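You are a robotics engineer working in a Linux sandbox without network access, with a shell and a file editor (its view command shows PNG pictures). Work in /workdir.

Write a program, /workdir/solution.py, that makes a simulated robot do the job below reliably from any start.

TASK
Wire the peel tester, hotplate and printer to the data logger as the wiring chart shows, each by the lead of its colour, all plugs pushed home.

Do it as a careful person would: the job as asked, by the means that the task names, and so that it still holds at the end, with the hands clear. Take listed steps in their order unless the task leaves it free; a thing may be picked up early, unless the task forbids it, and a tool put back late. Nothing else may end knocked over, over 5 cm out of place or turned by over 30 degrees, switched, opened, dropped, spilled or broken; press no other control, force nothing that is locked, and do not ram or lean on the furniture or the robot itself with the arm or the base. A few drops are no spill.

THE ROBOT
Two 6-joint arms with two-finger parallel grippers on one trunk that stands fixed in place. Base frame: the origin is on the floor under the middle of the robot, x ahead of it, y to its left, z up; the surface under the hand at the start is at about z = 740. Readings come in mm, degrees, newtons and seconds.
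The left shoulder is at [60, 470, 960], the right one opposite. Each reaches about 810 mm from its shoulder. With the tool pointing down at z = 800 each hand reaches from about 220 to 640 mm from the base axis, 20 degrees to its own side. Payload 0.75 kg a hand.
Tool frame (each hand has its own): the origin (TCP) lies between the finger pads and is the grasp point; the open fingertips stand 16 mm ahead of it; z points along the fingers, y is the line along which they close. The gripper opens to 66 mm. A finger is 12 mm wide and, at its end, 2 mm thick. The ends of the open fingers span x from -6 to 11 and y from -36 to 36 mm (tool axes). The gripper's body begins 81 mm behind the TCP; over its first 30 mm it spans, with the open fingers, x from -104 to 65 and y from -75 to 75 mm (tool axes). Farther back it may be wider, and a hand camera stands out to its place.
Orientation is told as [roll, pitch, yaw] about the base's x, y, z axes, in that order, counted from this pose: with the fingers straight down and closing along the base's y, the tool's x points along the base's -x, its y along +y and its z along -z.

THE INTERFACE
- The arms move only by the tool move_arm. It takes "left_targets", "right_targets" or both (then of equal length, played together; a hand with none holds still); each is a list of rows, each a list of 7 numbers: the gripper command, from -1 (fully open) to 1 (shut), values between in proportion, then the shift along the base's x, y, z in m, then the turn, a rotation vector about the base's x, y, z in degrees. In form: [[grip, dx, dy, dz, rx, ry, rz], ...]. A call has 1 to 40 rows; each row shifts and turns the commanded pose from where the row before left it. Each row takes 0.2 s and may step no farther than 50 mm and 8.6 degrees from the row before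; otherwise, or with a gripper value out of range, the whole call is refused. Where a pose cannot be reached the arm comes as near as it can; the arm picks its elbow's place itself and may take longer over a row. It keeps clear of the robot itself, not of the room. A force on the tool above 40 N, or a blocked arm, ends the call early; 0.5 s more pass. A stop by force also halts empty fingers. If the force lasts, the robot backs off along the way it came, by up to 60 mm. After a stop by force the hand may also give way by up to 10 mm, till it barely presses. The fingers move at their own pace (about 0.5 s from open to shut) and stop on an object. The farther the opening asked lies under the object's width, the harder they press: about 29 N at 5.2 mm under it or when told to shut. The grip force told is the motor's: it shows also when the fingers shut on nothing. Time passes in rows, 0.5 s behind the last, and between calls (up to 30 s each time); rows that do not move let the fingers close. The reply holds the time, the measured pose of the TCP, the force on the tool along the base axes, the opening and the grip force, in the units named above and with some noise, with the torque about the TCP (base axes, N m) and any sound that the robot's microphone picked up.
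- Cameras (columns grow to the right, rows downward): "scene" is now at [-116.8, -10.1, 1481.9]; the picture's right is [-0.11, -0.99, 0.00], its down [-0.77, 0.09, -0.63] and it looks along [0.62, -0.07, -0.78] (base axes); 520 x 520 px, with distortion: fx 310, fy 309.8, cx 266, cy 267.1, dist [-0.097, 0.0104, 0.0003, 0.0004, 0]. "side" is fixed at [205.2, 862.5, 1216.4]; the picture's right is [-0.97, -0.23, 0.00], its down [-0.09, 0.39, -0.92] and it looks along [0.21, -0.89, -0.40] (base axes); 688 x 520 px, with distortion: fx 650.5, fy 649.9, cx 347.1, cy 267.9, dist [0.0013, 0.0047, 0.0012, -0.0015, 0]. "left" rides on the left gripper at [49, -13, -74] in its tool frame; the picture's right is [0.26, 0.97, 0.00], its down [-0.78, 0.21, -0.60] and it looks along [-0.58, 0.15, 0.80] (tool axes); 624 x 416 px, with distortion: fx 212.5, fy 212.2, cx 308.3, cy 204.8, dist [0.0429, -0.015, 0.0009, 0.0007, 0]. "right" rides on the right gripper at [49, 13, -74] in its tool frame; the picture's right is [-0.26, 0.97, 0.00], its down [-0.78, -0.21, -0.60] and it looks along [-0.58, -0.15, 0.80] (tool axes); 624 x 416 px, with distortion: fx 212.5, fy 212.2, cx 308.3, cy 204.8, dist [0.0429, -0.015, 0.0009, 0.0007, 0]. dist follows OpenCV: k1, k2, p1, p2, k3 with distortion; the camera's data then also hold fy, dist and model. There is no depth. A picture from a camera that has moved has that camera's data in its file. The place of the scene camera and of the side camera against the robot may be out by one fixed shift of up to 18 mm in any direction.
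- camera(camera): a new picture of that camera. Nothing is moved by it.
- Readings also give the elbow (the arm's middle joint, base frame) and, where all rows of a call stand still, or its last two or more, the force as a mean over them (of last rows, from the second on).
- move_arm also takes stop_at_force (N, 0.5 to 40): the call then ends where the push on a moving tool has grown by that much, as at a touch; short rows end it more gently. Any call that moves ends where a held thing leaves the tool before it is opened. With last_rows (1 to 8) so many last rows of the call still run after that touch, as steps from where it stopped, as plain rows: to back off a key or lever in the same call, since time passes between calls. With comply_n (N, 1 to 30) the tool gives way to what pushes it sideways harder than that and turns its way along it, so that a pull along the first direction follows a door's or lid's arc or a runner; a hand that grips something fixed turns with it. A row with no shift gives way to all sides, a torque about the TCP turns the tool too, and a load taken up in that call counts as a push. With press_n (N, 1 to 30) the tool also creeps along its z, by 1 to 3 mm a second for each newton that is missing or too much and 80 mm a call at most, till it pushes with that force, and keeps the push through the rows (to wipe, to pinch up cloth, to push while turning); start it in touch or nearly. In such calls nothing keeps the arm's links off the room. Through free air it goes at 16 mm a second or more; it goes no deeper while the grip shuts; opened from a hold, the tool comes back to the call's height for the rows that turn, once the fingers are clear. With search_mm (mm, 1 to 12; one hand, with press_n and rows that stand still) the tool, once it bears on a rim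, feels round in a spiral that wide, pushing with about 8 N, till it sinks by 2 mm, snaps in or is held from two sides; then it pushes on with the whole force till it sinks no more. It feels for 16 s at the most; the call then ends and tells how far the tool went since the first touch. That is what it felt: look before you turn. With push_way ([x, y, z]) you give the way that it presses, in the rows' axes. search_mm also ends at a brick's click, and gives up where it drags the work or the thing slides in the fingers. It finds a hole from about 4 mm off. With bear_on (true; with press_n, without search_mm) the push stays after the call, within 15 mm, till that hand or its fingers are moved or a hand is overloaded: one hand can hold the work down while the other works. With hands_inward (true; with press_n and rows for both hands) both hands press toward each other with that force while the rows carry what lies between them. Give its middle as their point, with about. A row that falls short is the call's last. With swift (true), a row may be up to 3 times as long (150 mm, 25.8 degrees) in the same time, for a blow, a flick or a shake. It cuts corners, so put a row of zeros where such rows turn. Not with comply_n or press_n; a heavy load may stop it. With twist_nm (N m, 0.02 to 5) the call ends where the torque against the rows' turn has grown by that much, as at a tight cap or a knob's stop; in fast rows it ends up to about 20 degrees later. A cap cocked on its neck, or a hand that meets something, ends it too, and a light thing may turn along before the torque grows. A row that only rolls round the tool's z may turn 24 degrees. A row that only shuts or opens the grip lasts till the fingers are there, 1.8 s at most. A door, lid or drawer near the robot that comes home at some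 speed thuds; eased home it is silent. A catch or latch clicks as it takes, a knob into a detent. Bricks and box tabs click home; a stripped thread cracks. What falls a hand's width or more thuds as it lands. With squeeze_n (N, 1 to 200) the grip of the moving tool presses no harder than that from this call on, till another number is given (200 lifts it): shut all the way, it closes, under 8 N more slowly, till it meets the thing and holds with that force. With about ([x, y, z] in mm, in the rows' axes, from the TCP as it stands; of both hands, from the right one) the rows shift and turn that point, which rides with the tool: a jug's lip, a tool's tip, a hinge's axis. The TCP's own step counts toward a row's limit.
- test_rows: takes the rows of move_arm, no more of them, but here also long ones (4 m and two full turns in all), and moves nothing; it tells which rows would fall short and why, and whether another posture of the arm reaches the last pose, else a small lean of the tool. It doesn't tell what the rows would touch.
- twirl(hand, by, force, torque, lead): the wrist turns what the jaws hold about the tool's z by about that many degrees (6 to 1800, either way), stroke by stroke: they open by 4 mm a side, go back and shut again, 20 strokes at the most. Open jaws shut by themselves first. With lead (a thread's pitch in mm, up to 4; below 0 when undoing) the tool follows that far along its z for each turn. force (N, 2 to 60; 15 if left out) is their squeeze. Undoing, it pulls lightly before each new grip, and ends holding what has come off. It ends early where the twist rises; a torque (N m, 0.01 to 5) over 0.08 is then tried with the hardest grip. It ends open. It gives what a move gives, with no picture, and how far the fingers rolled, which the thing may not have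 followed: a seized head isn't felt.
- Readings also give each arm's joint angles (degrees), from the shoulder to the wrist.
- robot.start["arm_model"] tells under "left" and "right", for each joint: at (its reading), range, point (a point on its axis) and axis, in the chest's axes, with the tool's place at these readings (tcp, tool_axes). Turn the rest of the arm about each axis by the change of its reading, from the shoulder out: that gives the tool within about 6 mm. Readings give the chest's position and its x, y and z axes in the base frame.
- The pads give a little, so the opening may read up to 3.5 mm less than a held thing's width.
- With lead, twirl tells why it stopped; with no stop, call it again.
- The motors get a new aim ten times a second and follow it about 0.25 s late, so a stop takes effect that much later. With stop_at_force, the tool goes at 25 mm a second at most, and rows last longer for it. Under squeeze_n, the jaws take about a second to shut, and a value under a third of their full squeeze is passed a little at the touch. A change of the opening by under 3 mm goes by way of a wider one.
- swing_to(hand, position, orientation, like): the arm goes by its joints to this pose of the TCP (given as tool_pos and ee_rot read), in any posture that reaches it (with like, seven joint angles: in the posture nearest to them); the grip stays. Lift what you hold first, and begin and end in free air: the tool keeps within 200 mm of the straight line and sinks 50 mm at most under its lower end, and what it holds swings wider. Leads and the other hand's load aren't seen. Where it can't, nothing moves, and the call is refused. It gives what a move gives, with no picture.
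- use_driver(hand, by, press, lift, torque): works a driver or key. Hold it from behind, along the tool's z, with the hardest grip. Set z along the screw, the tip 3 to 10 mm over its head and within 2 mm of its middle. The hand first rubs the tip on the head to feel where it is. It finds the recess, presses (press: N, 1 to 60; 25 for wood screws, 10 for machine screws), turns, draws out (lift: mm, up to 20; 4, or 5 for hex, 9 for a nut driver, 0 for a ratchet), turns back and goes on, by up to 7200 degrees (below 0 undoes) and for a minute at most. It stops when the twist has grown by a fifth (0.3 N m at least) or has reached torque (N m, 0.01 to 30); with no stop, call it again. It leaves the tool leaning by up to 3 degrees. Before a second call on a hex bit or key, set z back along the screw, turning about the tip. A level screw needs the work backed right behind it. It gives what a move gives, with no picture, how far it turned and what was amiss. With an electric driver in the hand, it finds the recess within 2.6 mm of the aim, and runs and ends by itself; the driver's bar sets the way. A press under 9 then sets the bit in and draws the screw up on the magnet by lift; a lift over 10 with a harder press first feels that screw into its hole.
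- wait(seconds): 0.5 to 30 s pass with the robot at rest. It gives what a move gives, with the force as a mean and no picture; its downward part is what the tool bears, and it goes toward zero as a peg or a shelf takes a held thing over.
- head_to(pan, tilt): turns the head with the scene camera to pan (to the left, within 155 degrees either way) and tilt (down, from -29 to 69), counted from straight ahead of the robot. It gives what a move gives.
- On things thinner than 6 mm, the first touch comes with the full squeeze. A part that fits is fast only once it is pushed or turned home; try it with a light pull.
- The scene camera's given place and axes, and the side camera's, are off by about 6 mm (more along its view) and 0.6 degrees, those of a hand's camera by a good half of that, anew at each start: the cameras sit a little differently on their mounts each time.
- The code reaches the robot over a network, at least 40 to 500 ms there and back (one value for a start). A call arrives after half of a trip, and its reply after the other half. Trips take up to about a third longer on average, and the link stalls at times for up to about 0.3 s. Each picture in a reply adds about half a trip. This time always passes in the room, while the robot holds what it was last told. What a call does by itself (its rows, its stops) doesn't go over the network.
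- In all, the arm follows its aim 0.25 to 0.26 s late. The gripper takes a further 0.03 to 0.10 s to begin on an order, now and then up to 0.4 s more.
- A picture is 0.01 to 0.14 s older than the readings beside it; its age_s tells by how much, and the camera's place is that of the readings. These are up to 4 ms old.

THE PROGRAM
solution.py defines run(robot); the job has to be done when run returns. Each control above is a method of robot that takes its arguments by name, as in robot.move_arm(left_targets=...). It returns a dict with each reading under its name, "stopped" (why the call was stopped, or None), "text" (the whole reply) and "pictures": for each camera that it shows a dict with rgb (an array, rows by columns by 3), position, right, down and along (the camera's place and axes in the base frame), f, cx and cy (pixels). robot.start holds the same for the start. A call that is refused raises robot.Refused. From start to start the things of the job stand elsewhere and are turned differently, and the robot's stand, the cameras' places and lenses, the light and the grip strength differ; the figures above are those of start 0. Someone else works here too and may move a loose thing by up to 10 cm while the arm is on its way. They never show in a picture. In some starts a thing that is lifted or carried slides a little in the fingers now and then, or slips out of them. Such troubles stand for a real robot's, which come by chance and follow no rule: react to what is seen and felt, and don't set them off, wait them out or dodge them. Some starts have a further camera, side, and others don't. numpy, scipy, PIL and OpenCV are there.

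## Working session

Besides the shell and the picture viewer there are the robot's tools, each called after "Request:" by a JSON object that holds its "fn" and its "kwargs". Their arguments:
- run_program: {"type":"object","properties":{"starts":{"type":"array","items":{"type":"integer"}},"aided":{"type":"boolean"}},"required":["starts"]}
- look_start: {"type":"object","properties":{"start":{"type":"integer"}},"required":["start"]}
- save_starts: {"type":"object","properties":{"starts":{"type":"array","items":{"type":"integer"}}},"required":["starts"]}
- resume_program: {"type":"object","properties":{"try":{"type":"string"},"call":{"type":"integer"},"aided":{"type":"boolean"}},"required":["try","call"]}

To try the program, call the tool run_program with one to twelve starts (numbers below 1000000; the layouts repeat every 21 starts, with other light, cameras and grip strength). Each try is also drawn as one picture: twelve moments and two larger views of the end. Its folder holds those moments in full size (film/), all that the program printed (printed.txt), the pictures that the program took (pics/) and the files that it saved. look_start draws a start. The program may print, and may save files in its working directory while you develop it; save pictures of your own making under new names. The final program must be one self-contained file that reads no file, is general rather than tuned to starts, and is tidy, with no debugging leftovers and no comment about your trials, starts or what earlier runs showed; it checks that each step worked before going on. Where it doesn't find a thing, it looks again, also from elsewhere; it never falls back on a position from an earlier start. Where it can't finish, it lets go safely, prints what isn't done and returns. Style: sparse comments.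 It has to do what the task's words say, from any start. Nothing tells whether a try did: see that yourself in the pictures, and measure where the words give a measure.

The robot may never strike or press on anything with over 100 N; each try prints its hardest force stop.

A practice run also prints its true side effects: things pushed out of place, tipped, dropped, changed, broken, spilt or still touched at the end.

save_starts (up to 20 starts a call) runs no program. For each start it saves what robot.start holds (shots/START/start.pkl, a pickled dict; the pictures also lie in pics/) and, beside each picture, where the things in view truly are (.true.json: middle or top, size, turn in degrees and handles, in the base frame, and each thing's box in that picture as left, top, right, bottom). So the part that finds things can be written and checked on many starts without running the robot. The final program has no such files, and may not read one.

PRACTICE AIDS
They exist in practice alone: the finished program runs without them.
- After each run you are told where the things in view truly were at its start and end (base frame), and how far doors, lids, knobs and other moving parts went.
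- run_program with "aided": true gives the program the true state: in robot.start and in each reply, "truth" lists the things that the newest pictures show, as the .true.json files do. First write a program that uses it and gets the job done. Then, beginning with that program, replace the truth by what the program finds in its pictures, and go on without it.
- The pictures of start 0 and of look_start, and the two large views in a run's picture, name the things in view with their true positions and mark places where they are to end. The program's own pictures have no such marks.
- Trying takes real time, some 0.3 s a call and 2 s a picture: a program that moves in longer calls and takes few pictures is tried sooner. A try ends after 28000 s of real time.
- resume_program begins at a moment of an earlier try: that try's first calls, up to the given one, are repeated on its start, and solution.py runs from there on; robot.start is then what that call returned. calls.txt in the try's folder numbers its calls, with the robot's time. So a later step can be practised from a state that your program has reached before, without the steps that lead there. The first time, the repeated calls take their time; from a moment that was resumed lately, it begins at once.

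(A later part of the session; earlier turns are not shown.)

```bash
cd /workdir && cat src/p4_plug.py && cat src/p5_rig.py
```

```text
# ---------------------------------------------------------------- plugs

# A plug's frame: origin in the middle of its body, x toward its tip. Half sizes of the body and of the tip.
SHAPES = {'jack': ((13.4, 6, 6), (7, 1.75, 1.75)), 'barrel': ((13.8, 6.5, 6.5), (5, 2.75, 2.75)),
          'net': ((13.3, 7.5, 6), (6.5, 6, 4))}
# Span of hues and usual saturation.
COLOURS = {'red': (-22, 10, 0.6), 'orange': (11, 34, 0.68), 'yellow': (35, 75, 0.62), 'green': (105, 175, 0.4),
           'blue': (-165, -115, 0.62), 'black': None}
CORNERS = np.array(list(itertools.product((1, -1), repeat=3)), float)


@functools.lru_cache
def plug_parts(kind):
    """Point clouds of the rounded body, the strain relief and the tip."""
    body, tip = SHAPES[kind]
    ball = np.array([p for p in itertools.product((0, 0.5, 1), repeat=3) if max(p) == 1])
    ball /= norm(ball, axis=1)[:, None]
    ring = np.array([turn([a, 0, 0])[:, 1] for a in range(0, 360, 20)])
    return ((CORNERS[:, None] * (np.array(body) + 2.6 * (ball - 1))).reshape(-1, 3),
            np.r_[4 * ring - [body[0], 0, 0], 3 * ring - [body[0] + 11, 0, 0]],
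            CORNERS * tip + [body[0] + tip[0], 0, 0])


def table_grid(row, step, height=0.):
    """Points over the table in front of the row of instruments."""
    x, y = np.meshgrid(np.arange(-360, 20, step), np.arange(-700, 700, step), indexing='ij')
    return row @ np.stack([x, y, np.full(x.shape, TABLE + height - row.p[2])], -1)


def balanced(view, row):
    """The picture in units of the table's grey."""
    uv = view.project(table_grid(row, 6)[12:-5])
    seen = view.at(uv)[view.at(uv, view.free) > 0.99]
    if len(seen) < 100:
        seen = view.rgb[view.free > 0]
    return view.rgb / (np.median(seen, axis=0) + 1).astype(np.float32)


def tint(rgb, colour):
    """How surely each pixel shows the colour, from 0 to about 1, and a measure of it that mixes linearly."""
    light = rgb.max(-1)
    r, g, b = np.moveaxis(rgb, -1, 0)
    x, y = r - (g + b) / 2, 0.866 * (g - b)
    saturation = np.hypot(x, y) / (0.85 * light + 0.2)
    if colour == 'black':
        return np.clip(-np.log(0.85 * light + 0.1) - 2 * np.maximum(saturation - 0.12, 0), 0, 2), -light
    hue, (low, high, usual) = np.degrees(np.arctan2(y, x)), COLOURS[colour]
    way = turn([0, 0, (low + high) / 2])[:, 0].tolist()
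    return np.clip(np.minimum(hue - low, high - hue) / 5 + 0.5, 0, 1) * saturation / usual, way[0] * x + way[1] * y


@functools.lru_cache
def plug_kernel(yaw):
    """Weights on a 2 mm grid that answer to a plug's body, bare beside and ahead, with its lead behind."""
    grid = np.stack(np.meshgrid(*[2. * np.arange(-20, 21)] * 2, indexing='ij'), -1) @ turn([0, 0, yaw])[:2, :2]
    kernel = np.zeros((41, 41))
    for weight, x, y, half_x, half_y in ((1, 0, 0, 11, 5.5), (-0.7, 0, 15, 13, 3), (-0.3, 21, 0, 3, 6),
                                         (0.3, -25, 0, 8, 2.5), (-0.3, -25, 12, 8, 3)):
        patch = np.clip((half_x - abs(grid[..., 0] - x)) / 2 + 0.5, 0, 1) * np.clip(
            (half_y - abs(abs(grid[..., 1]) - y)) / 2 + 0.5, 0, 1)
        kernel += weight * patch / patch.sum()
    return kernel.astype(np.float32)


def spot_plugs(view, row, count):
    """Scores and frames of what looks most like plugs on the table."""
    grid = table_grid(row, 2, 7)
    uv = view.project(grid)
    free = (view.at(uv, view.free) > 0.99) & (norm(grid - view.pose.p, axis=2) < view.range)
    image = np.minimum(view.at(uv, view.signal), 1.2)
    yaws = range(0, 360, 15)
    scores = np.array([cv2.filter2D(image, -1, plug_kernel(yaw)) for yaw in yaws])
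    best = scores.max(0) * cv2.erode(free.astype(np.uint8), np.ones((7, 7), np.uint8))
    best[-14:] = 0
    found = []
    for _ in range(count):
        _, top, _, (j, i) = cv2.minMaxLoc(best)
        if top < 0.2:
            break
        yaw = yaws[scores[:, i, j].argmax()]
        cv2.ellipse(best, (j, i), (5, 17), -yaw, 0, 360, 0, -1)
        found.append((top, level(grid[i, j], heading(row.R[:, 0]) + yaw)))
    return found


def outline(view, frame, kind):
    """Points of the plug that lie on its outline in this view, their pixels and the outward normals."""
    to_camera = view.pose.inv() @ frame
    parts = plug_parts(kind)
    flat = [view.pixels(to_camera @ part).astype(np.float32) for part in parts]
    rims = [cv2.convexHull(uv, returnPoints=False).ravel() for uv in flat]
    tip_in_front = to_camera.inv().p[0] > SHAPES[kind][0][0]
    spacing = cv2.arcLength(flat[0][rims[0]], True) / 90 + 1e-3
    found = []
    for k, others in ((0, (1, 2) if tip_in_front else (1,)), (1, (0,))):
        loop = np.r_[rims[k], rims[k][0]]
        run = np.r_[0, np.cumsum(norm(np.diff(flat[k][loop], axis=0), axis=1))]
        spots = np.linspace(0, run[-1], int(np.clip(run[-1] / spacing, 8, 90)), endpoint=False)
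        points = np.array([np.interp(spots, run, axis) for axis in parts[k][loop].T]).T
        uv = view.pixels(to_camera @ points)
        along = np.roll(uv, -1, 0) - np.roll(uv, 1, 0)
        normals = along[:, ::-1] * [1, -1] / (norm(along, axis=1)[:, None] + 1e-9)
        keep = np.ones(len(uv), bool) if k == 0 else points[:, 0] > parts[1][:, 0].min() + 1
        for other in others:
            keep &= [cv2.pointPolygonTest(flat[other][rims[other]], tuple(p), True) < -1.5 for p in uv]
        found.append((points[keep], uv[keep], normals[keep]))
    return [np.concatenate(x) for x in zip(*found)]


def lead_side(view, frame, shifts=0.):
    """How much more of the colour shows behind the plug than ahead of it."""
    line = np.outer(np.arange(21, 30, 2), [1, 0, 0])
    behind, ahead = (view.at(view.project(frame @ (k * line)) + shifts, view.signal) for k in (-1, 1))
    return (np.minimum(behind, 0.8) - np.minimum(ahead, 0.8)).mean(-1)


def match_plug(view, frames, kind, reach):
    """Slides each frame's outline over the picture. Gives the frame, moved in its plane, that fits best."""
    best = (-np.inf, frames[0])
    shifts = np.stack(np.meshgrid(*[np.arange(-reach, reach + 1, 1.5)] * 2), -1).reshape(-1, 1, 2)
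    for frame in frames:
        _, uv, normals = outline(view, frame, kind)
        if len(uv) < 20:
            continue
        uv, normals = uv[::2] + shifts, normals[::2]
        fall = view.at(uv - 1.8 * normals, view.signal) - view.at(uv + 1.8 * normals, view.signal)
        score = (np.clip(fall, -0.3, 0.6) * (view.at(uv, view.free) > 0.99)).mean(1)
        score += 0.15 * lead_side(view, frame, shifts)
        if score.max() > best[0]:
            slopes = (view.slopes(view.pose.inv() @ frame.p) @ view.pose.R.T @ frame.R)[:, :2]
            best = (score.max(), frame @ Pose([*np.linalg.lstsq(slopes, shifts[score.argmax(), 0], rcond=0.1)[0], 0]))
    return best[1]


def edges(view, frame, kind, reach):
    """Looks for the plug's edge across its outline. Gives points, normals, edge pixels and the share found."""
    points, uv, normals = outline(view, frame, kind)
    if len(points) < 20:
        return points[:0], normals[:0], uv[:0], 0.
    steps = np.arange(-reach - 2.5, reach + 2.6, 0.5)
    profile = view.at(uv[:, None] + steps[:, None] * normals[:, None], view.signal)
    fall = (profile[:, :-2] - profile[:, 2:])[:, 3:-3]
    contrast = profile[:, :-8] - profile[:, 8:]
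    offsets = steps[4:-4]
    merit = fall * np.clip(contrast / (profile[:, :-8] + 0.05) / 0.6, 0, 1) * (1 - 0.5 * (offsets / reach) ** 2)
    peaks = fall[:, 1:-1] >= np.maximum(fall[:, :-2], fall[:, 2:])
    rows, best = np.arange(len(uv)), 1 + (merit[:, 1:-1] * peaks).argmax(1)
    before, peak, after = (fall[rows, best + k] for k in (-1, 0, 1))
    offset = offsets[best] + 0.25 * np.clip((after - before) / np.maximum(2 * peak - before - after, 1e-3), -1, 1)
    good = (contrast[rows, best] > 0.18) & peaks[rows, best - 1]
    for _ in range(2):
        mix = view.at(uv[:, None] + (offset[:, None] + np.linspace(-2, 2, 9))[..., None] * normals[:, None], view.linear)
        inside, outside = mix[:, 0], mix[:, -1]
        offset += np.clip(4.5 * (mix.mean(1) - (inside + outside) / 2) / np.maximum(inside - outside, 0.03), -0.7, 0.7)
    pixels = uv + offset[:, None] * normals
    good &= view.at(pixels, view.free) > 0.99
    return points[good], normals[good], pixels[good], np.mean(good & (np.abs(offset) < 1.2))


class Plug:
    """Where a plug is thought to be: its frame, the covariance of a nudge of it, and how much outline fitted."""

    def __init__(self, kind, frame, cover, share=0.):
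        self.kind, self.frame, self.share = kind, frame, share
        self.cover = np.diag(np.square(cover, dtype=float)) if np.ndim(cover) == 1 else cover

    def loosened(self, spread):
        return Plug(self.kind, self.frame, self.cover + np.diag(np.square(spread)), self.share)

    def seen_from(self, pose):
        return Plug(self.kind, pose.inv() @ self.frame, self.cover, self.share)

    def drawn_to(self, frame, spread):
        """Takes in that the plug lies at frame, within spread."""
        gain = self.cover @ np.linalg.inv(self.cover + np.diag(np.square(spread)))
        return Plug(self.kind, self.frame.nudged(gain @ self.frame.nudge_to(frame)), self.cover - gain @ self.cover,
                    self.share)

    def fitted(self, view, reaches=(5, 3, 2), start=None):
        """Takes in the outline in this view, which may be blurred outward all round."""
        frame, prior = start or self.frame, np.eye(7) / 0.6 ** 2
        prior[:6, :6] = np.linalg.inv(self.cover)
        for reach in reaches:
            points, normals, pixels, _ = edges(view, frame, self.kind, reach)
            if len(points) < 12:
                return Plug(self.kind, self.frame, self.cover)
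            blur = 0.
            for scale in (reach, reach / 2, reach / 3):
                to_camera = view.pose.inv() @ frame
                c = to_camera @ points
                miss = ((pixels - view.pixels(c)) * normals).sum(1) - blur
                J = np.c_[(normals[:, None] @ view.slopes(c) @ to_camera.R @ motion_slopes(points))[:, 0], np.ones(len(c))]
                JW = J.T / (1 + (miss / scale) ** 2 / 2) ** 2
                step = np.linalg.solve(JW @ J + prior, JW @ miss + prior @ np.r_[frame.nudge_to(self.frame), -blur])
                frame, blur = frame.nudged(step[:6]), blur + step[6]
        return Plug(self.kind, frame, np.linalg.inv(JW @ J + prior)[:6, :6], edges(view, frame, self.kind, 2)[3])


def lying(frame, kind):
    return level([*frame.p[:2], TABLE + SHAPES[kind][0][2]], heading(frame.R[:, 0]))


def loose_plugs(view, row, kind):
    """The plugs on the table in a near view, best first."""
    plugs = []
    for _, guess in spot_plugs(view, row, 5):
        guess = lying(guess, kind)
        guesses = [guess.nudged([0, 0, 0, 0, 0, a + b]) for a in (0, 180) for b in (-24, -12, 0, 12, 24)]
        guess = match_plug(view, guesses, kind, 15)
        plug = Plug(kind, guess, [10, 10, 2.5, 8, 6, 15]).fitted(view)
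        if lead_side(view, plug.frame) > 0.2:
            plugs.append(plug)
    plugs.sort(key=lambda plug: -plug.share)
    return [plug for i, plug in enumerate(plugs)
            if plug.share > 0.6 and all(norm(plug.frame.p - other.frame.p) > 11 for other in plugs[:i])]

# ---------------------------------------------------------------- the rig

class Rig:
    def __init__(self, robot):
        self.robot = robot
        self.frames, self.obstacles = {}, {}
        self.arms = {hand: Arm(robot, hand, self.obstacles) for hand in HANDS}
        self.panels = {name: Panel(name) for name in PANELS}
        self.calibration = Calibration(self.arms.values(), self.frames)

    def park(self, arm):
        here, rest = arm.pose, tool_pose([320, 400 * arm.side, TABLE + 210])
        if norm(here.p - rest.p) > 40:
            self.travel(arm, rest, low=130, rest=0)

    def travel(self, arm, goal, step=40., low=0., **options):
        """Goes to goal, straight if that is clear, else higher up or farther back."""
        here = arm.pose
        for height, back in itertools.product((low, low + 45, 80, 120, 170, 0), (0, 40, 90)):
            ends = [Pose([p.p[0] - back, p.p[1], max(p.p[2], TABLE + height)], p.R) for p in (here, goal)]
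            goals = [p for p, q in zip(ends, (here, goal)) if norm(p.p - q.p) > 1] + [goal]
            if arm.plan(goals, step) is not None:
                return arm.go(*goals, step=step, **options)
        raise Trouble('the %s arm has no way there' % arm.hand)

    @property
    def row(self):
        return self.frames[LOGGER]

    def socket(self, label):
        name, u, _ = SOCKETS[label]
        return self.frames[name] @ Pose([0, -u, 0])

    def sight(self, view, reaches=(6, 2), spread=(6, 6, 6, 2, 2, 2)):
        """Feeds the known panels in this view to the calibration."""
        total = 0
        for name, frame in list(self.frames.items()):
            frame, information, count = track_panel(view, self.panels[name], frame, reaches, spread)
            if count >= 4:
                note('  sight', name, count, self.frames[name].nudge_to(frame))  #dbg
                self.calibration.add(view, name, frame, information)
                total += count
        if total:
            self.calibrate(view)
        return total

    def discover(self, view, name, guess, *search):
        panel = self.panels[name]
        score, frame = search_panel(view, panel, guess, *search)
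        if score < 0.5:
            return False
        frame, information, count = track_panel(view, panel, frame, (8, 4, 2), [20, 20, 20, 6, 6, 6])
        note('  discover', name, score, count, len(panel.patches), frame.p, turn_of(frame.R))  #dbg
        if count < 0.7 * len(panel.patches):
            return False
        self.calibration.add(view, name, frame, information)
        self.calibrate(view)
        return True

    def calibrate(self, view):
        self.calibration.solve()
        self.obstacles.update({name: (frame, CASINGS[name]) for name, frame in self.frames.items()})
        view.arm.place(view)

    def aim(self, arm, target, distance, yaw, tilt, lean=0.):
        """The tool's pose from which target shows beside the fingers, at that distance from the camera."""
        R = tool_pose(target, yaw, tilt, lean).R
        return Pose(target - R @ (arm.mount.p + distance * np.array([-0.2, -0.05 * arm.side, 0.98])), R)

    def visit(self, arm, pose, step=40.):
        if arm.plan([pose], margin=3) is None:
            return None
        self.travel(arm, pose, step, rest=2)
        return arm.look()

    def find_logger(self, arm):
        for x, y, yaw in ((370, 60, 0), (430, 60, 0), (370, 150, 0), (370, 0, -15), (310, 60, 0)):
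            view = self.visit(arm, tool_pose([x, y * arm.side, TABLE + 150], yaw * arm.side, 60))
            if view is None:
                continue
            if LOGGER in self.frames:
                guess, depths, yaws = self.frames[LOGGER], (-15, 0, 15), (-5, 0, 5)
            else:
                guess, depths, yaws = level([x, 0, TABLE + SOCKET_HEIGHT], 0), np.arange(40, 250, 16), range(-15, 16, 6)
            if self.discover(view, LOGGER, guess, 160, depths, (-5, 0, 5), yaws):
                return
        raise Trouble('the data logger was not found')

    def survey(self, arm):
        """Finds the instruments on this arm's side and calibrates the arm on them."""
        self.find_logger(arm)
        side = arm.side
        for along, distance, yaw, tilt, lean in ((20, 170, -10, 58, 0), (60, 170, 15, 45, 20), (60, 190, -30, 40, -10),
                                                 (190, 180, 0, 58, 0), (290, 180, 10, 58, 0), (380, 180, 20, 58, 0),
                                                 (300, 200, 35, 40, 0), (330, 200, -25, 45, 0)):
            row = self.frames[LOGGER]
            pose = self.aim(arm, row @ [0, along * side, 0], distance, heading(row.R[:, 0]) + yaw * side, tilt, lean * side)
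            view = self.visit(arm, pose)
            note('survey', arm.hand, along, view is not None)  #dbg
            if view is None:
                continue
            self.sight(view, (10, 4, 2), (10, 10, 10, 4, 4, 4))
            for name in PANELS:
                if name not in self.frames and along > 150:
                    self.discover(view, name, self.frames[LOGGER] @ Pose([0, along * side, 0]), 110,
                                  (-28, -14, 0, 14, 28), (0,), (-6, 0, 6))
        self.park(arm)
```

```bash
cd /workdir && cat src/p6_job.py
```

```text
# ---------------------------------------------------------------- wiring

TILT = 15.
GRIP_OPENING = 30
STANDOFF = 14.
SPOT = (-170, -140, -200, -115)


def grasp(tilt=TILT, lean=0., back=False):
    """The tool's pose in the frame of the plug that it is to grasp."""
    turned = Pose(UP * 0.16 * abs(lean), turn([-lean, 0, 0]) @ turn([0, 0, 180 * back]))
    return turned @ tool_pose([-4 - 0.27 * (tilt - TILT), 0, 11.7 - 0.1 * (tilt - TILT)], 0, tilt)


def seat(socket, kind, gap=0., roll=0.):
    """A plug's frame on the socket's axis, that far from home."""
    return socket @ Pose([-SHAPES[kind][0][0] - gap, 0, 0], turn([roll, 0, 0]))


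def tip_length(kind):
    return 2 * SHAPES[kind][1][0]


class Job(Rig):
    def __init__(self, robot):
        super().__init__(robot)
        self.plugged = {}

    def coloured(self, view, colour):
        """A copy of the view with this colour's signal, and with the plugs in the sockets left out."""
        view = copy.copy(view)
        view.signal, view.linear = tint(balanced(view, self.row), colour)
        view.free = view.free.copy()
        for label in self.plugged:
            kind = SOCKETS[label][2]
            view.hide(seat(self.socket(label), kind) @ np.concatenate(plug_parts(kind)), 1)
        return view

    def overview(self):
        for arm in self.arms.values():
            self.park(arm)
        return View(self.robot.camera(camera='scene')['pictures']['scene'], np.inf)

    def peek(self, frame, arms, yaws, distance=135.):
        """A near view of this place, along the first of the headings that works."""
        for yaw, tilt, arm in itertools.product(yaws, (35, 22, 48), arms):
            pose = self.aim(arm, frame.p, distance, yaw, tilt)
            if arm.reach(pose, 66, 10) is not None:
                for other in self.arms.values():
                    if other is not arm:
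                        self.park(other)
                arm.asked_opening = 66.
                self.travel(arm, pose, rest=2)
                return arm.look()

    def nearer(self, point):
        return sorted(self.arms.values(), key=lambda arm: norm(arm.chain.points[0] - point))

    def find_plugs(self, colour, kind):
        """Yields the loose plugs of this colour, view by view: first where the head sees some, then all over."""
        self.scene = self.overview()
        hints = [frame for _, frame in spot_plugs(self.coloured(self.scene, colour), self.row, 5)]
        hints += [lying(self.row @ Pose([x, y, 0]), kind) for y in range(-480, 481, 160) for x in (-70, -160, -250)]
        for hint in hints:
            arms = self.nearer(hint.p)[:1]
            across = heading(hint.R[:, 0]) + 90
            yaws = sorted(range(-75, 76, 25), key=lambda yaw: abs(yaw) / 300 - abs(np.cos(np.radians(yaw - across))))
            view = self.peek(hint, arms, yaws)
            if view is not None:
                plugs = loose_plugs(self.coloured(view, colour), self.row, kind)
                note('plugs', [(p.frame.p.round(1), turn_of(p.frame.R).round(), round(p.share, 2)) for p in plugs])  #dbg
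                if plugs:
                    yield view, plugs

    def fitting_roll(self, arm, label, tool):
        """The least roll at which the arm, holding a plug by this grasp, gets it into the socket."""
        kind = SOCKETS[label][2]
        for roll in (0,) if kind == 'net' else (0, 7, 14, 21, 28, 35):
            roll *= -arm.side
            if arm.reach(seat(self.socket(label), kind, -2, roll) @ tool, 22, 1) is not None:
                return roll

    def direct_ways(self, frame, labels, arms):
        """Costs, arms, grasps and sockets by which a plug lying there goes straight in."""
        for arm, tilt, lean in itertools.product(arms, (TILT, 7, 23), (0, 6, -6)):
            tool = grasp(tilt, lean)
            if self.can_grasp(arm, frame @ tool):
                for label in labels:
                    roll = self.fitting_roll(arm, label, tool)
                    if roll is not None:
                        yield abs(tilt - TILT) / 4 + abs(lean) / 2 + abs(roll) / 30, arm, tool, label
                        if tilt == TILT and lean == 0:
                            labels = [other for other in labels if other != label]

    def can_grasp(self, arm, pose):
        return arm.reach(pose, GRIP_OPENING, 2) is not None and arm.reach(pose.shifted(30 * UP), GRIP_OPENING) is not None

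    def any_grasps(self, frame):
        for lean, back, tilt in itertools.product((0, 8, -8, 16, -16, 25, -25, 33, -33), (0, 1), (TILT, 3, 27, -10)):
            for arm in self.nearer(frame.p):
                if self.can_grasp(arm, frame @ grasp(tilt, lean, back)):
                    yield 8 + abs(lean) / 4, arm, grasp(tilt, lean, back), None

    def clutter(self, view):
        rgb = balanced(view, self.row)
        return np.max([np.clip(tint(rgb, colour)[0] - (0.6 if colour == 'black' else 0.2), 0, 0.5) for colour in COLOURS], 0) * 2

    def choose(self, view, plugs, labels):
        clutter, ways = self.clutter(view), []
        for plug in plugs:
            frame = self.settled(plug).frame
            crowd = sum(self.finger_room(view, clutter, plug, side)[0] for side in (1, -1))
            options = list(self.direct_ways(frame, labels, self.arms.values()))
            options = options or list(itertools.islice(self.any_grasps(frame), 1))
            near_row = (self.row.inv() @ frame.p)[0] / 200
            ways += [(cost + 10 * crowd - near_row + 0.3 * labels.index(label or labels[0]), plug, arm, tool, label)
                     for cost, arm, tool, label in options]
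        return min(ways, key=lambda way: way[0])[1:] if ways else None

    @staticmethod
    def finger_room(view, clutter, plug, side):
        """How cluttered the best place for a finger on that side is, and its gap from the plug."""
        half = SHAPES[plug.kind][0]
        x, y = np.meshgrid(np.linspace(-9, 3, 5), (0, 1.5, 3))
        view = copy.copy(view)
        view.free = view.free.copy()
        view.hide(plug.frame @ np.concatenate(plug_parts(plug.kind)[:2]), 2)
        costs = []
        for gap in (7, 5, 9, 3.5, 2, 0.5):
            uv = view.project(plug.frame @ np.stack([x, side * (y + half[1] + gap), np.zeros_like(x)], -1))
            seen = view.at(uv, view.free) > 0.99
            costs.append((np.mean(np.where(seen, view.at(uv, clutter), 0.3)) + 0.015 * abs(gap - 7), gap))
        return min(costs)

    @staticmethod
    def settled(plug):
        """Takes the plug to lie flat on the table, as far as the views agree with that."""
        flat = lying(plug.frame, plug.kind)
        off, spread = np.abs(plug.frame.nudge_to(flat)), np.sqrt(np.diag(plug.cover))
        fits = off < np.maximum(2 * spread, [0, 0, 2, 10, 3, 0])
        return plug.drawn_to(flat, np.where(fits, [1e3, 1e3, 0.8 if fits[3:5].all() else 1e3, 1, 0.7, 1e3], 1e3))

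    def pick(self, arm, plug, tool, colour):
        """Grasps the plug and lifts it."""
        for other in self.arms.values():
            if other is not arm:
                self.park(other)
        arm.asked_opening = GRIP_OPENING
        self.travel(arm, (self.settled(plug).frame @ tool).shifted(28 * UP), rest=2)
        view = self.coloured(arm.look(), colour)
        plug = plug.loosened([1, 1, 1, 0.3, 0.3, 0.3])
        plug = plug.fitted(view, start=match_plug(view, [plug.frame], plug.kind, 12))
        note('above', plug.frame.p, turn_of(lying(plug.frame, plug.kind).R.T @ plug.frame.R), np.sqrt(np.diag(plug.cover)), plug.share)  #dbg
        if plug.share < 0.5:
            raise Trouble('the %s plug is no longer there' % colour)
        plug = self.settled(plug)
        clutter = self.clutter(view)
        left, right = (self.finger_room(view, clutter, plug, side)[1] for side in (1, -1))
        arm.asked_opening = 2 * SHAPES[plug.kind][0][1] + left + right
        goal = plug.frame @ Pose([0, (left - right) / 2, 0]) @ tool
        arm.go(goal.shifted(15 * UP), rest=0)
        arm.go(goal.shifted(11 * UP), rest=1)
        for _ in range(2):
            miss = arm.line_up(goal, -UP, 11)
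            if norm(miss) < 1.8:
                break
        note('down', miss, left, right, arm.force)  #dbg
        self.close(arm, plug, colour)
        arm.go(arm.pose.shifted(45 * UP), step=15, margin=-5, rest=0)
        self.check_hold(arm)

    def close(self, arm, plug, colour):
        """Shuts the fingers on the plug and measures how it sits between them."""
        arm.held = plug.seen_from(arm.pose)
        arm.open(0)
        self.check_hold(arm)
        frame = arm.held.frame
        ahead = frame.R[:, 0] * [1, 0, 1] / norm(frame.R[::2, 0])
        across = np.array([0, np.sign(frame.R[1, 1]), 0])
        centred = Pose(frame.p * [1, 0, 1], np.array([ahead, across, np.cross(ahead, across)]).T)
        arm.held = Plug(plug.kind, centred, arm.held.cover * np.outer(*[[1, 0, 1, 0, 1, 0]] * 2)).loosened([0.3, 1, 0.3, 1.5, 0.7, 0.7])
        before = arm.held
        arm.held = self.in_hand(arm, arm.look(), colour, arm.held)
        note('hold', arm.opening, arm.held.frame.p, before.frame.nudge_to(arm.held.frame), np.sqrt(np.diag(arm.held.cover)), arm.held.share)  #dbg

    def check_hold(self, arm):
        if not -4 < arm.opening - 2 * SHAPES[arm.held.kind][0][1] < 2.5:
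            raise Trouble('the fingers are %.1f mm apart, not on a plug' % arm.opening)

    def in_hand(self, arm, view, colour, guess, reaches=(4, 2, 2)):
        view = self.coloured(view, colour)
        if colour != 'black':
            view.free[:] = 1
        view.pose = arm.mount
        return guess.fitted(view, reaches)

    def put_down(self, arm, labels):
        """Lays the held plug on a clear spot, if it can be, where an arm can take it straight to a socket."""
        tool, kind, here = arm.held.frame.inv(), arm.held.kind, self.row.inv() @ (arm.pose @ arm.held.frame)
        clutter = cv2.GaussianBlur(self.clutter(self.scene), (0, 0), 6)
        spots = []
        for x, y, yaw in itertools.product(SPOT, range(-400, 401, 40), (0, 45, -45, 90, -90, 135, -135)):
            frame = lying(self.row @ level([x, y, 0], yaw), kind)
            cost = norm(here.p[:2] - [x, y]) / 300 + abs(yaw) / 60 + 15 * self.scene.at(self.scene.project(frame.p[None]), clutter)[0]
            spots.append((cost, frame))
        reachable = (frame for _, frame in sorted(spots, key=lambda spot: spot[0]) if self.can_grasp(arm, (frame @ tool).shifted(4 * UP)))
        reachable = list(itertools.islice(reachable, 150))
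        good = (frame for frame in reachable if any(cost < 1.5 for cost, *_ in self.direct_ways(frame, labels, self.arms.values())))
        frame = next(good, None) or min(reachable, key=lambda frame: frame.R[0, 0] * -1)
        goal = frame @ tool
        goal = goal.shifted(UP * max(1, TABLE + 1.5 - (goal @ hand_points(GRIP_OPENING))[:, 2].min()))
        note('put down', frame.p, heading(frame.R[:, 0]))  #dbg
        self.travel(arm, goal.shifted(50 * UP), step=25, rest=0)
        arm.go(goal, step=10, margin=-5)
        self.release(arm)

    def release(self, arm):
        arm.held = None
        arm.open(max(arm.opening + 10, 22))
        pose = arm.pose
        arm.go(pose.shifted(-25 * pose.R[:, 2]), pose.shifted(-25 * pose.R[:, 2] + 25 * UP), step=13, margin=-20, rest=0)

    def sight_socket(self, arm, label, colour):
        """Looks past the held plug. Gives the socket's frame as seen from here, and notes a slip in the fingers."""
        view = arm.look()
        self.check_hold(arm)
        before = arm.held
        after = self.in_hand(arm, view, colour, before.loosened([2.5, 0.2, 2, 0.3, 3, 0.2]), (14, 9, 5, 3, 2))
        ends = np.array(SHAPES[before.kind][0]) * [[1, 0, 1], [-1, 0, -1]]
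        moved = np.diff([view.project(view.tool @ plug.frame @ ends)[:, 1] for plug in (before, after)], axis=0)[0]
        note('  slip?', moved, before.frame.nudge_to(after.frame), after.share)  #dbg
        if after.share > 0.5 and np.abs(moved).max() > 1.5:
            arm.held = after
        for part in plug_parts(arm.held.kind):
            view.hide(view.tool @ arm.held.frame @ part, 2)
        name = SOCKETS[label][0]
        lever = self.frames[name].inv() @ self.socket(label)
        frame, information, count = track_panel(view, self.panels[name], self.frames[name], (4, 2), (1.2, 1.2, 1.2, 0.15, 0.15, 0.15))
        note('  socket', count, self.socket(label).nudge_to(frame @ lever))  #dbg
        return frame @ lever

    def insert(self, arm, label, colour):
        kind, length = arm.held.kind, tip_length(arm.held.kind)
        roll = self.fitting_roll(arm, label, arm.held.frame.inv())
        if roll is None:
            raise Trouble('%s is out of reach' % label)
        place = lambda socket, gap, off=(0, 0): seat(socket @ Pose([0, *off]), kind, gap, roll) @ arm.held.frame.inv()
        socket = self.socket(label)
        self.travel(arm, place(socket, length + 40, (0, 25)), step=25, rest=2)
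        view = arm.look()
        self.check_hold(arm)
        view.hide(view.tool @ arm.held.frame @ np.concatenate(plug_parts(kind)))
        self.sight(view, (4, 2), (3, 3, 3, 1, 1, 1))
        socket = self.socket(label)
        arm.go(place(socket, length + STANDOFF + 8), step=15, rest=0)
        for off in ((0, 0), (0, 1.6), (0, -1.6), (1.6, 0), (-1.6, 0), (0, 3), (0, -3)):
            arm.line_up(place(socket, length + STANDOFF), socket.R[:, 0])
            socket = self.sight_socket(arm, label, colour)
            checkpoint(self, 'insert ' + label)  #dbg
            if self.push(arm, socket @ Pose([0, *off]), roll):
                self.in_hand_note(arm, colour)  #dbg
                self.release(arm)
                self.plugged[label] = colour
                self.obstacles[label] = (self.socket(label), [(-42, 0, -8, 8, -8, 8)])
                return
        raise Trouble('the %s plug did not go into %s' % (colour, label))

    def in_hand_note(self, arm, colour):  #dbg
        after = self.in_hand(arm, arm.look(), colour, arm.held.loosened([2.5, 0.2, 2, 0.3, 3, 0.2]), (14, 9, 5, 3, 2))  #dbg
        note('  after', arm.held.frame.nudge_to(after.frame)[::2], after.share)  #dbg

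    def push(self, arm, socket, roll):
        """Feeds the plug into the socket in short steps until it snaps home; else draws it out again."""
        kind, way = arm.held.kind, socket.R[:, 0]
        length, home = tip_length(kind), seat(socket, kind, 0, roll)
        tip = Pose([SHAPES[kind][0][0] + length, 0, 0])
        where = lambda: (socket.inv() @ arm.pose @ arm.held.frame @ tip).p
        for depth in (-10, -7, -4.5, -2.5):
            off = where()
            arm.glide(socket.R @ np.r_[depth - off[0], -0.7 * off[1:]])
        force = short = 0.
        snapped = False
        trace = [where()]  #dbg
        for _ in range(22):
            off = where()
            more = np.clip(short, -2, 4)
            force += more
            reply = arm.glide(socket.R @ np.r_[2.5 - short, -(0.5 if off[0] < 3 else 0.25) * off[1:]], more * way)
            short = off[0] + 2.5 - where()[0]
            trace.append('%.1f/%.0f%s' % (where()[0], force, '!' if reply.get('heard') else ''))  #dbg
            if snapped:
                break
            snapped = 'snap' in str(reply.get('heard'))
            if force > (6 if where()[0] < 3 else 20) and not snapped:
                break
        arm.glide(-short * way, -force * way)
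        note('  push', snapped, *trace, where(), arm.force)  #dbg
        if not snapped:
            self.in_hand_note(arm, self.colour)  #dbg
            for _ in range(8):
                off = where()
                if off[0] < -6:
                    break
                arm.glide(-min(off[0] + 9, 8) * way)
        return snapped

    def recover(self, labels):
        """Frees the hands after a step that failed."""
        for arm in self.arms.values():
            try:
                if arm.held and arm.opening > 6:
                    arm.go(arm.pose.shifted(-10 * self.row.R[:, 0] + 20 * UP), margin=-20, rest=0)
                    self.put_down(arm, labels)
            except Trouble:
                pass
            if arm.asked_opening < 10 or arm.stopped:
                self.release(arm)

    def wire(self, colour, labels):
        kind = SOCKETS[labels[0]][2]
        self.colour = colour  #dbg
        for _ in range(7):
            empty = [label for label in labels if label not in self.plugged]
            if not empty:
                return
            checkpoint(self, '%s %s' % (colour, empty))  #dbg
            try:
                ways = (self.choose(view, plugs, empty) for view, plugs in self.find_plugs(colour, kind))
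                way = next(filter(None, ways), None)
                if way is None:
                    return
                plug, arm, tool, label = way
                note('way', arm.hand, label, plug.frame.p, turn_of(tool.R @ TOOL_DOWN))  #dbg
                self.pick(arm, plug, tool, colour)
                if label:
                    self.insert(arm, label, colour)
                else:
                    self.put_down(arm, empty)
            except Trouble as trouble:
                note('TROUBLE', trouble)  #dbg
                self.recover(empty)
```

```bash
cd /workdir && cat src/dev_rec.py e5.py dev.py devp.py t6.py lg lib0.py; ls runs; ls runs/013_start1 | head -30
```

```text
# ---- development harness
import pickle, sys, types, time, io, traceback
np.set_printoptions(precision=2, suppress=True, linewidth=220)
_log = []
_rec = None
def note(*a):
    _log.append('[%s] ' % (_rec.n if _rec else '') + ' '.join(('%.2f' % x if isinstance(x, float) else str(x)) for x in a).replace('  ', ' '))
    if _rec is None: print(_log[-1])
def _register():
    m = types.ModuleType('sol'); sys.modules['sol'] = m
    for k, v in list(globals().items()):
        if isinstance(v, type) and v.__module__ in (globals().get('__name__'), 'builtins', 'sol') and k[0].isupper():
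            try: v.__module__ = 'sol'; setattr(m, k, v)
            except TypeError: pass
class _P(pickle.Pickler):
    def persistent_id(s, o):
        if isinstance(o, Recorder): return 'robot'
        if isinstance(o, Panel): return 'panel:' + o.name
def _loads(path, robot):
    _register()
    class U(pickle.Unpickler):
        def persistent_load(s, i): return robot if i == 'robot' else Panel(i[6:])
    return U(open(path, 'rb')).load()
def checkpoint(state, tag=''):
    if _rec is None: return
    _register(); note('checkpoint', tag)
    with open('ck_%d.pkl' % _rec.n, 'wb') as f: _P(f).dump(state)
    _rec.dump()
class Recorder:
    def __init__(s, robot, n=0):
        global _rec
        _rec = s
        s._r = robot; s.calls = {}; s.start = robot.start; s.Refused = robot.Refused; s.n = n; s.truth = robot.start.get('truth'); s.t0 = time.time()
    def __getattr__(s, name):
        if name.startswith('_'): raise AttributeError(name)
        def call(**kw):
            s.n += 1; t = time.time()
            r = getattr(s._r, name)(**kw)
            e = {k: v for k, v in r.items() if k != 'pictures'}
            e['pictures'] = {c: {k: v for k, v in p.items() if k != 'rgb'} for c, p in (r.get('pictures') or {}).items()}
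            if r.get('truth') is not None: s.truth = r['truth']
            s.calls[s.n] = (name, kw, e, time.time() - t)
            return r
        return call
    def dump(s):
        pickle.dump(s.calls, open('calls.pkl', 'wb')); open('log.txt', 'w').write('\n'.join(_log) + '\n')
def harness(robot, main, resume=None):
    r = Recorder(robot, resume[1] if resume else 0)
    try:
        if resume: main(r, _loads('/workdir/runs/%s/ck_%d.pkl' % resume, r))
        else: main(r)
    except Exception:
        note(traceback.format_exc()); print(traceback.format_exc()[-700:])
    finally:
        note('wall', time.time() - r.t0, 'in calls', sum(c[3] for c in r.calls.values())); r.dump()
CHART = [('red', 'LOAD', 'CH 2'), ('black', 'MOTOR', 'OUT 1'), ('orange', 'HEATER', 'OUT 2'), ('green', 'DATA', 'NET'), ('yellow', 'CH 3', 'PROBE'), ('blue', 'CH 1', 'TRAVEL')]
def main(robot, job=None):
    if job is None:
        job = Job(robot)
        for a in job.arms.values(): job.park(a)
        for a in job.arms.values(): job.survey(a)
        for n, f in job.frames.items(): note(n, f.p, heading(f.R[:, 0]))
    for colour, *labels in CHART[:NLEADS]:
        job.wire(colour, labels)
    job.overview()
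    print(job.plugged)
NLEADS=6
import glob,os
os.environ['OMP_NUM_THREADS']='1'; os.environ['OPENBLAS_NUM_THREADS']='1'
from lib0 import *
for _f in sorted(glob.glob('src/p*.py'))+['src/dev_rec.py']: exec(compile(open(_f).read(),_f,'exec'))
class Run:
    def __init__(s,name):
        s.dir=sorted(glob.glob(f'runs/{name}*'))[0]; s.calls=pickle.load(open(s.dir+'/calls.pkl','rb'))
        s.cks=sorted(int(f.split('_')[-1][:-4]) for f in glob.glob(s.dir+'/ck_*.pkl')); s.first=min(s.calls)
    def pic(s,n):
        (c,p),=s.calls[n][2]['pictures'].items()
        fs=sorted((f for f in glob.glob(s.dir+'/pics/*.png') if '/000_' not in f),key=lambda f:int(os.path.basename(f).split('_')[0])); ps=s.pics(); f=fs[ps.index(n)+len(fs)-len(ps)]; assert c in f
        return dict(p,rgb=np.array(Image.open(f))[...,:3])
    def pics(s,cam=None): return [n for n,c in s.calls.items() if c[0]=='camera' and (cam is None or c[1]['camera'] in cam)]
    def ck(s,n=None): return _loads(f'{s.dir}/ck_{s.cks[-1] if n is None else n}.pkl',s)
    def camera(s,camera): return {'pictures':{camera:s.pic(s.at)}}
    def view(s,n,rig):
        h=s.calls[n][1]['camera']
        if h not in HANDS: return View(s.pic(n))
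        a=rig.arms[h]; m=[k for k in s.calls if k<n and h+'_tool_pos' in s.calls[k][2]]
        if m: a.read(s.calls[max(m)][2])
        s.at=n; a.robot=s; return a.look()
import copy
KIND={'red':'jack','blue':'jack','yellow':'jack','black':'barrel','orange':'barrel','green':'net'}
def draw(v,f,kind,k=5,half=45):
    pts,uv,n=outline(v,f,kind); c=np.rint(v.project(f.p)).astype(int)
    M=np.array([[k,0,k*(half-c[0])+k/2-.5],[0,k,k*(half-c[1])+k/2-.5]],float)
    im=cv2.warpAffine(v.rgb,M,(2*half*k,2*half*k),flags=cv2.INTER_CUBIC); im=np.clip(im,0,255).astype(np.uint8)
    for p in uv: cv2.circle(im,tuple(np.rint(M@np.r_[p,1]).astype(int).tolist()),1,(0,255,255),-1)
    for p in edges(v,f,kind,2)[2]: cv2.circle(im,tuple(np.rint(M@np.r_[p,1]).astype(int).tolist()),1,(255,0,255),-1)
    for p in v.project(f@plug_parts(kind)[2]): cv2.circle(im,tuple(np.rint(M@np.r_[p,1]).astype(int).tolist()),1,(0,255,0),-1)
    return im
exec(open('dev.py').read())
import sys
def trace(run,ck,hand,label,last):
    r=Run(run); job=r.ck(ck); a=job.arms[hand]; s=job.socket(label); kind=a.held.kind
    tip=Pose([SHAPES[kind][0][0]+tip_length(kind),0,0]); print(run,ck,a.q)
    for n in range(ck+1,last+1):
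        c=r.calls[n]
        if c[0]!='move_arm': continue
        q0=a.q; a.read(c[2]); rows=np.array(c[1][hand+'_targets']).sum(0)
        print(n,'cmd',rows[1:4]*1000,rows[4:],'tip',(s.inv()@a.pose@a.held.frame@tip).p,'F',a.force,'dq',a.q-q0)
trace('013_start2',577,'right','CH 1',587); trace('013_start2',722,'left','CH 1',731)
#!/bin/bash
# usage: lg run [grep -v pattern]
d=$(ls -d runs/$1* | tail -1); grep -v "sight\|survey\|discover${2:+\\|$2}" $d/log.txt | sed 's/array(//g; s/np.float64(//g; s/\])/]/g; s/  */ /g' | cut -c1-230
import pickle, json, numpy as np, cv2
from PIL import Image
def load(s): return pickle.load(open(f'shots/{s}/start.pkl','rb'))
def save(name, im): Image.fromarray(np.clip(im,0,255).astype(np.uint8)).save(name)
def up(im,k,interp=cv2.INTER_CUBIC): return cv2.resize(im,None,fx=k,fy=k,interpolation=interp)
def gam(im,g=0.6): return 255*(im/255.)**g
def tile(ims,n):
    h=max(i.shape[0] for i in ims); w=max(i.shape[1] for i in ims)
    m=(len(ims)+n-1)//n
    o=np.zeros((m*h,n*w,3),np.uint8)
    for k,i in enumerate(ims):
        o[k//n*h:k//n*h+i.shape[0],k%n*w:k%n*w+i.shape[1]]=np.clip(i,0,255)
    return o
import glob
def rundir(n): return sorted(glob.glob(f'runs/{n:03d}_*'))[0]
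def rlog(n): return pickle.load(open(rundir(n)+'/log.pkl','rb'))
def lab(im,t):
    im=np.ascontiguousarray(np.clip(im,0,255).astype(np.uint8)); cv2.putText(im,str(t),(5,20),0,0.6,(255,0,255),2); return im
003_start0
004_start0
005_start0
005_start21
006_start1
006_start17
007_start1
008_start1
009_start1
010_start1
011_start1
012_start1
013_start1
013_start2
calls.pkl
calls.txt
ck_111.pkl
ck_126.pkl
ck_149.pkl
ck_177.pkl
ck_185.pkl
ck_203.pkl
ck_219.pkl
ck_235.pkl
ck_275.pkl
ck_291.pkl
ck_307.pkl
ck_325.pkl
ck_346.pkl
ck_350.pkl
ck_354.pkl
ck_358.pkl
ck_362.pkl
ck_366.pkl
ck_370.pkl
ck_388.pkl
ck_40.pkl
ck_408.pkl
ck_426.pkl
ck_448.pkl
ck_465.pkl
ck_487.pkl
ck_504.pkl
ck_523.pkl
```

```bash
cd /workdir && ./lg 013_start1 "checkpoint\|after\|slip" | cut -c1-200 | head -120; ls runs/013_start1/film runs/013_start1 | tail -30
```

```text
[40] DATA LOGGER [537.33 -3.72 775.2 ] -0.47
[40] PEEL TESTER [539.39 286.05 774.86] -0.52
[40] HOTPLATE [ 535.62 -234.28 775.44] -0.69
[40] PRINTER [ 533.98 -379.08 775.59] -0.47
[43] plugs [([448.1, 396.9, 746.1], [-6., -3., 92.], 1.0))]
[43] way left LOAD [448.1 396.86 746.13] [ 0. -15. 0.]
[45] above [448.38 396.23 745.04] [-0.32 -0.62 -0. ] [0.65 0.13 0.85 1.82 0.9 0.29] 1.00
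[49] down [-0.83 0.84 -0.61] 7 7 [-1.3 1.5 0.8]
[51] hold 10.90 [-1.61 0.04 12.86] [ 0.02 0.04 0.31 0.65 -0.04 -0.71] [0.52 0.1 0.52 1.14 0.82 0.31] 0.93
[57] socket 7 [-0.4 0.1 0.13 0.03 0.13 -0.08]
[72] push True [-2.59 0.76 -0.44] -0.1/0 2.2/-0 4.6/0 6.4/0 7.3/1 7.9/3 8.4/5 10.4/7 12.9/7! 13.0/7 [13.04 -0.13 -0.1 ] [-7.2 0.7 8.4]
[79] plugs [([487.9, 399. , 746.3], [-6., -3., 92.], 1.0))]
[79] way left None [487.87 399.03 746.31] [-16. -2.98 0.42]
[81] above [488.5 398. 744.91] [-3.12 0.19 0.01] [0.59 0.13 1.08 2.11 1.32 0.46] 1.00
[85] down [ 1.27 -0.47 0.26] 7 7 [-2.6 1.5 2.1]
[87] hold 11.80 [ 0.54 0.32 15.32] [ 0.1 0.32 0.13 0.21 0.07 -0.59] [0.44 0.11 0.63 1.23 0.9 0.3 ] 0.90
[88] put down [425.62 397.21 746. ] -0.47
[96] plugs [([389.5, 431.4, 746.1], [ 5., 7., 66.], 1.0))]
[96] way left CH 2 [389.47 431.39 746.1 ] [ 0. -15. 0.]
[99] above [388.96 430.71 745.71] [ 4.12 0.03 -0. ] [0.6 0.09 0.79 1.79 0.57 0.32] 0.99
[103] down [-0.23 -0.12 -0.71] 7 7 [-1.8 0.7 2.1]
[105] hold 11.30 [-0.67 0.12 12.62] [ 0.17 0.12 0.42 -0.38 -0.18 0.47] [0.5 0.1 0.51 1.14 0.76 0.31] 0.88
[111] socket 7 [-0.19 0.29 -0.21 0.05 0.17 -0.02]
[121] push False [-2.33 0.23 0.4 ] -0.7/0 -0.5/1 -0.3/3 0.1/5 1.9/8 [ 2.65 -0.14 -0.48] [ 2.7 -4.5 4.4]
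[126] socket 7 [-0.19 0.21 -0.37 0.03 0.16 -0.01]
[146] push True [-2.66 0.55 0.65] -0.7/0 1.0/1 1.4/1 2.5/3 3.5/5 4.3/6 5.8/8 6.1/9 6.7/11 7.3/13 7.5/15 8.8/17 9.9/19 12.5/20! 12.9/20 [12.73 -0.29 -1.05] [-1.6 0.5 0.2]
[153] plugs []
[155] plugs []
[158] plugs []
[160] plugs []
[163] plugs [([462.2, 302.6, 744.7], [-6., -3., 61.], 1.0))]
[163] way left MOTOR [462.23 302.56 744.66] [ 0. -15. 0.]
[165] above [461.53 302.72 744.96] [-2.51 0. 0. ] [0.66 0.2 0.88 2.16 1.05 0.44] 0.55
[169] down [ 0.22 0.83 -0.49] 7 9 [-2.7 2.5 1.9]
[171] hold 12.30 [-1.59 0.08 12.9 ] [ 0.05 0.08 0.14 0.42 0.1 -0.57] [0.56 0.27 0.55 1.42 0.89 0.46] 0.20
[177] socket 2 [-0.04 0.53 0.31 0.01 -0. -0. ]
[181] TROUBLE the left arm was stopped: stopped in row 4 (left hand): the arm was blocked; the commanded pose is now the measured one
[182] put down [422.36 -2.66 746.5 ] -0.50
[189] plugs []
[192] plugs []
[195] plugs []
[198] plugs []
[201] plugs [([496.6, 281.7, 744.8], [ 1., 1., 60.], 1.0)), ([498.5, 244.8, 744.5], [ 1., 2., 28.], 0.99))]
[201] way left None [496.61 281.68 744.75] [-16. -2.98 0.42]
[203] above [499.3 280.35 742.74] [ 2.14 -1.27 0.02] [0.6 0.31 1.18 3.53 1.02 0.84] 0.46
[203] TROUBLE the black plug is no longer there
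[207] plugs []
[209] plugs []
[212] plugs []
[214] plugs []
[217] plugs [([496.7, 281.6, 745. ], [ 2., 2., 60.], 1.0)), ([498.6, 244.7, 744.7], [ 1., 1., 28.], 0.99))]
[217] way left None [496.73 281.58 745. ] [-16. -2.98 0.42]
[219] above [495.58 278.98 743.87] [ 1.4 -1.54 0.02] [0.59 0.21 1.22 2.41 0.81 0.61] 0.27
[219] TROUBLE the black plug is no longer there
[223] plugs []
[225] plugs []
[228] plugs []
[230] plugs []
[233] plugs [([496.3, 281.4, 745.1], [ 2., 2., 60.], 1.0)), ([498.6, 244.4, 744.5], [ 1., 2., 27.], 0.99))]
[233] way left None [496.34 281.43 745.08] [-16. -2.98 0.42]
[235] above [499.34 280.05 742.91] [ 4.41 -0.62 0.02] [0.6 0.35 1.17 3.52 0.96 0.81] 0.48
[235] TROUBLE the black plug is no longer there
[239] plugs []
[242] plugs []
[245] plugs []
[248] plugs []
[251] plugs []
[254] plugs []
[256] plugs []
[258] plugs []
[260] plugs []
[262] plugs []
[264] plugs []
[266] plugs []
[268] plugs []
[270] plugs []
[272] plugs [([365.5, 86.8, 749. ], [ 6., -13., -112.], 0.7))]
[272] way left MOTOR [365.53 86.8 748.96] [ 0. -7. 0.]
[275] above [362.1 93.51 746.21] [11.03 -1.5 0.15] [1.48 0.44 1.04 3.26 0.88 1.82] 0.13
[275] TROUBLE the black plug is no longer there
[279] plugs []
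[281] plugs []
[284] plugs []
[286] plugs []
[289] plugs [([496.6, 281.5, 744.9], [-5., -2., 60.], 1.0)), ([499. , 244.3, 744.3], [ 2., 2., 28.], 1.0))]
[289] way left None [496.59 281.53 744.92] [-16. -2.98 0.42]
[291] above [495.66 279.5 743.98] [-9.54 -0.8 -0.07] [0.59 0.18 1.18 2.86 1. 0.66] 0.24
[291] TROUBLE the black plug is no longer there
[295] plugs []
[297] plugs []
[300] plugs []
[302] plugs []
[305] plugs [([496.5, 281.4, 745. ], [-2., -1., 60.], 1.0)), ([498.4, 244.4, 744.8], [ 0., 1., 28.], 0.99))]
[305] way left None [496.52 281.35 744.99] [-16. -2.98 0.42]
[307] above [495.46 279.48 744.44] [-0.01 -0.76 -0. ] [0.6 0.2 1.26 2.52 0.95 0.67] 0.28
[307] TROUBLE the black plug is no longer there
[311] plugs [([ 459.2, -357.3, 746.3], [ 3., -4., -103.], 1.0)), ([ 498.3, -366.5, 746.3], [ 3., -3., -103.], 1.0))]
[311] way right HEATER [ 459.23 -357.33 746.3 ] [ 0. -15. 0.]
[313] above [ 459.21 -357.58 745.98] [ 3.03 0.19 -0. ] [0.66 0.15 0.81 1.44 0.87 0.29] 0.99
[317] down [-0.93 -1.55 -1.16] 7 7 [-3.6 -1.1 5.3]
[319] hold 12.10 [-1.69 -0.83 14.55] [-0.36 -0.83 -0.79 -0.59 0.48 1.08] [0.52 0.12 0.51 1.11 0.79 0.33] 0.97
[325] socket 3 [-0.87 0.22 0.07 -0.07 0.03 0.03]
[343] push True [-2.23 0.01 0.28] 0.1/0 1.5/0 2.8/1 3.6/2 4.4/4 4.5/6 4.7/8 5.1/11 5.8/13 7.0/14 7.2/16 9.5/18! 11.0/18 [10.9 0.68 -0.38] [ 1.1 1.6 -3. ]
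[350] plugs [([ 498. , -366.1, 746.3], [ 4., -4., -99.], 0.99))]
[350] way right None [ 497.96 -366.09 746.29] [7.98 9.98 0.7 ]
[350] TROUBLE the right arm has no way there
[354] plugs [([ 498.1, -366.1, 746.6], [ 4., -4., -98.], 1.0))]
[354] way right None [ 498.06 -366.15 746.57] [7.98 9.98 0.7 ]
[354] TROUBLE the right arm has no way there
[358] plugs [([ 497.9, -366.3, 746.8], [ 4., -4., -99.], 1.0))]
[358] way right None [ 497.9 -366.27 746.8 ] [7.98 9.98 0.7 ]
[358] TROUBLE the right arm has no way there
[362] plugs [([ 498.2, -366.3, 746.5], [ 4., -4., -98.], 1.0))]
[362] way right None [ 498.19 -366.31 746.51] [7.98 9.98 0.7 ]
[362] TROUBLE the right arm has no way there
[366] plugs [([ 497.6, -366.4, 746.8], [ 6., -5., -98.], 1.0))]
[366] way right None [ 497.62 -366.43 746.81] [7.98 9.98 0.7 ]
[366] TROUBLE the right arm has no way there
[370] plugs [([ 497.8, -366.4, 746.7], [ 5., -5., -99.], 1.0))]
[370] way right None [ 497.79 -366.43 746.72] [7.98 9.98 0.7 ]
ck_563.pkl
ck_57.pkl
ck_581.pkl
ck_603.pkl
ck_619.pkl
ck_638.pkl
ck_654.pkl
ck_668.pkl
ck_75.pkl
ck_92.pkl
film
film.png
log.txt
pics
printed.txt
solution.py

runs/013_start1/film:
00_0s.png
01_87s.png
02_135s.png
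03_252s.png
04_443s.png
05_577s.png
06_680s.png
07_710s.png
08_874s.png
09_1075s.png
10_1140s.png
11_1230s.png
```

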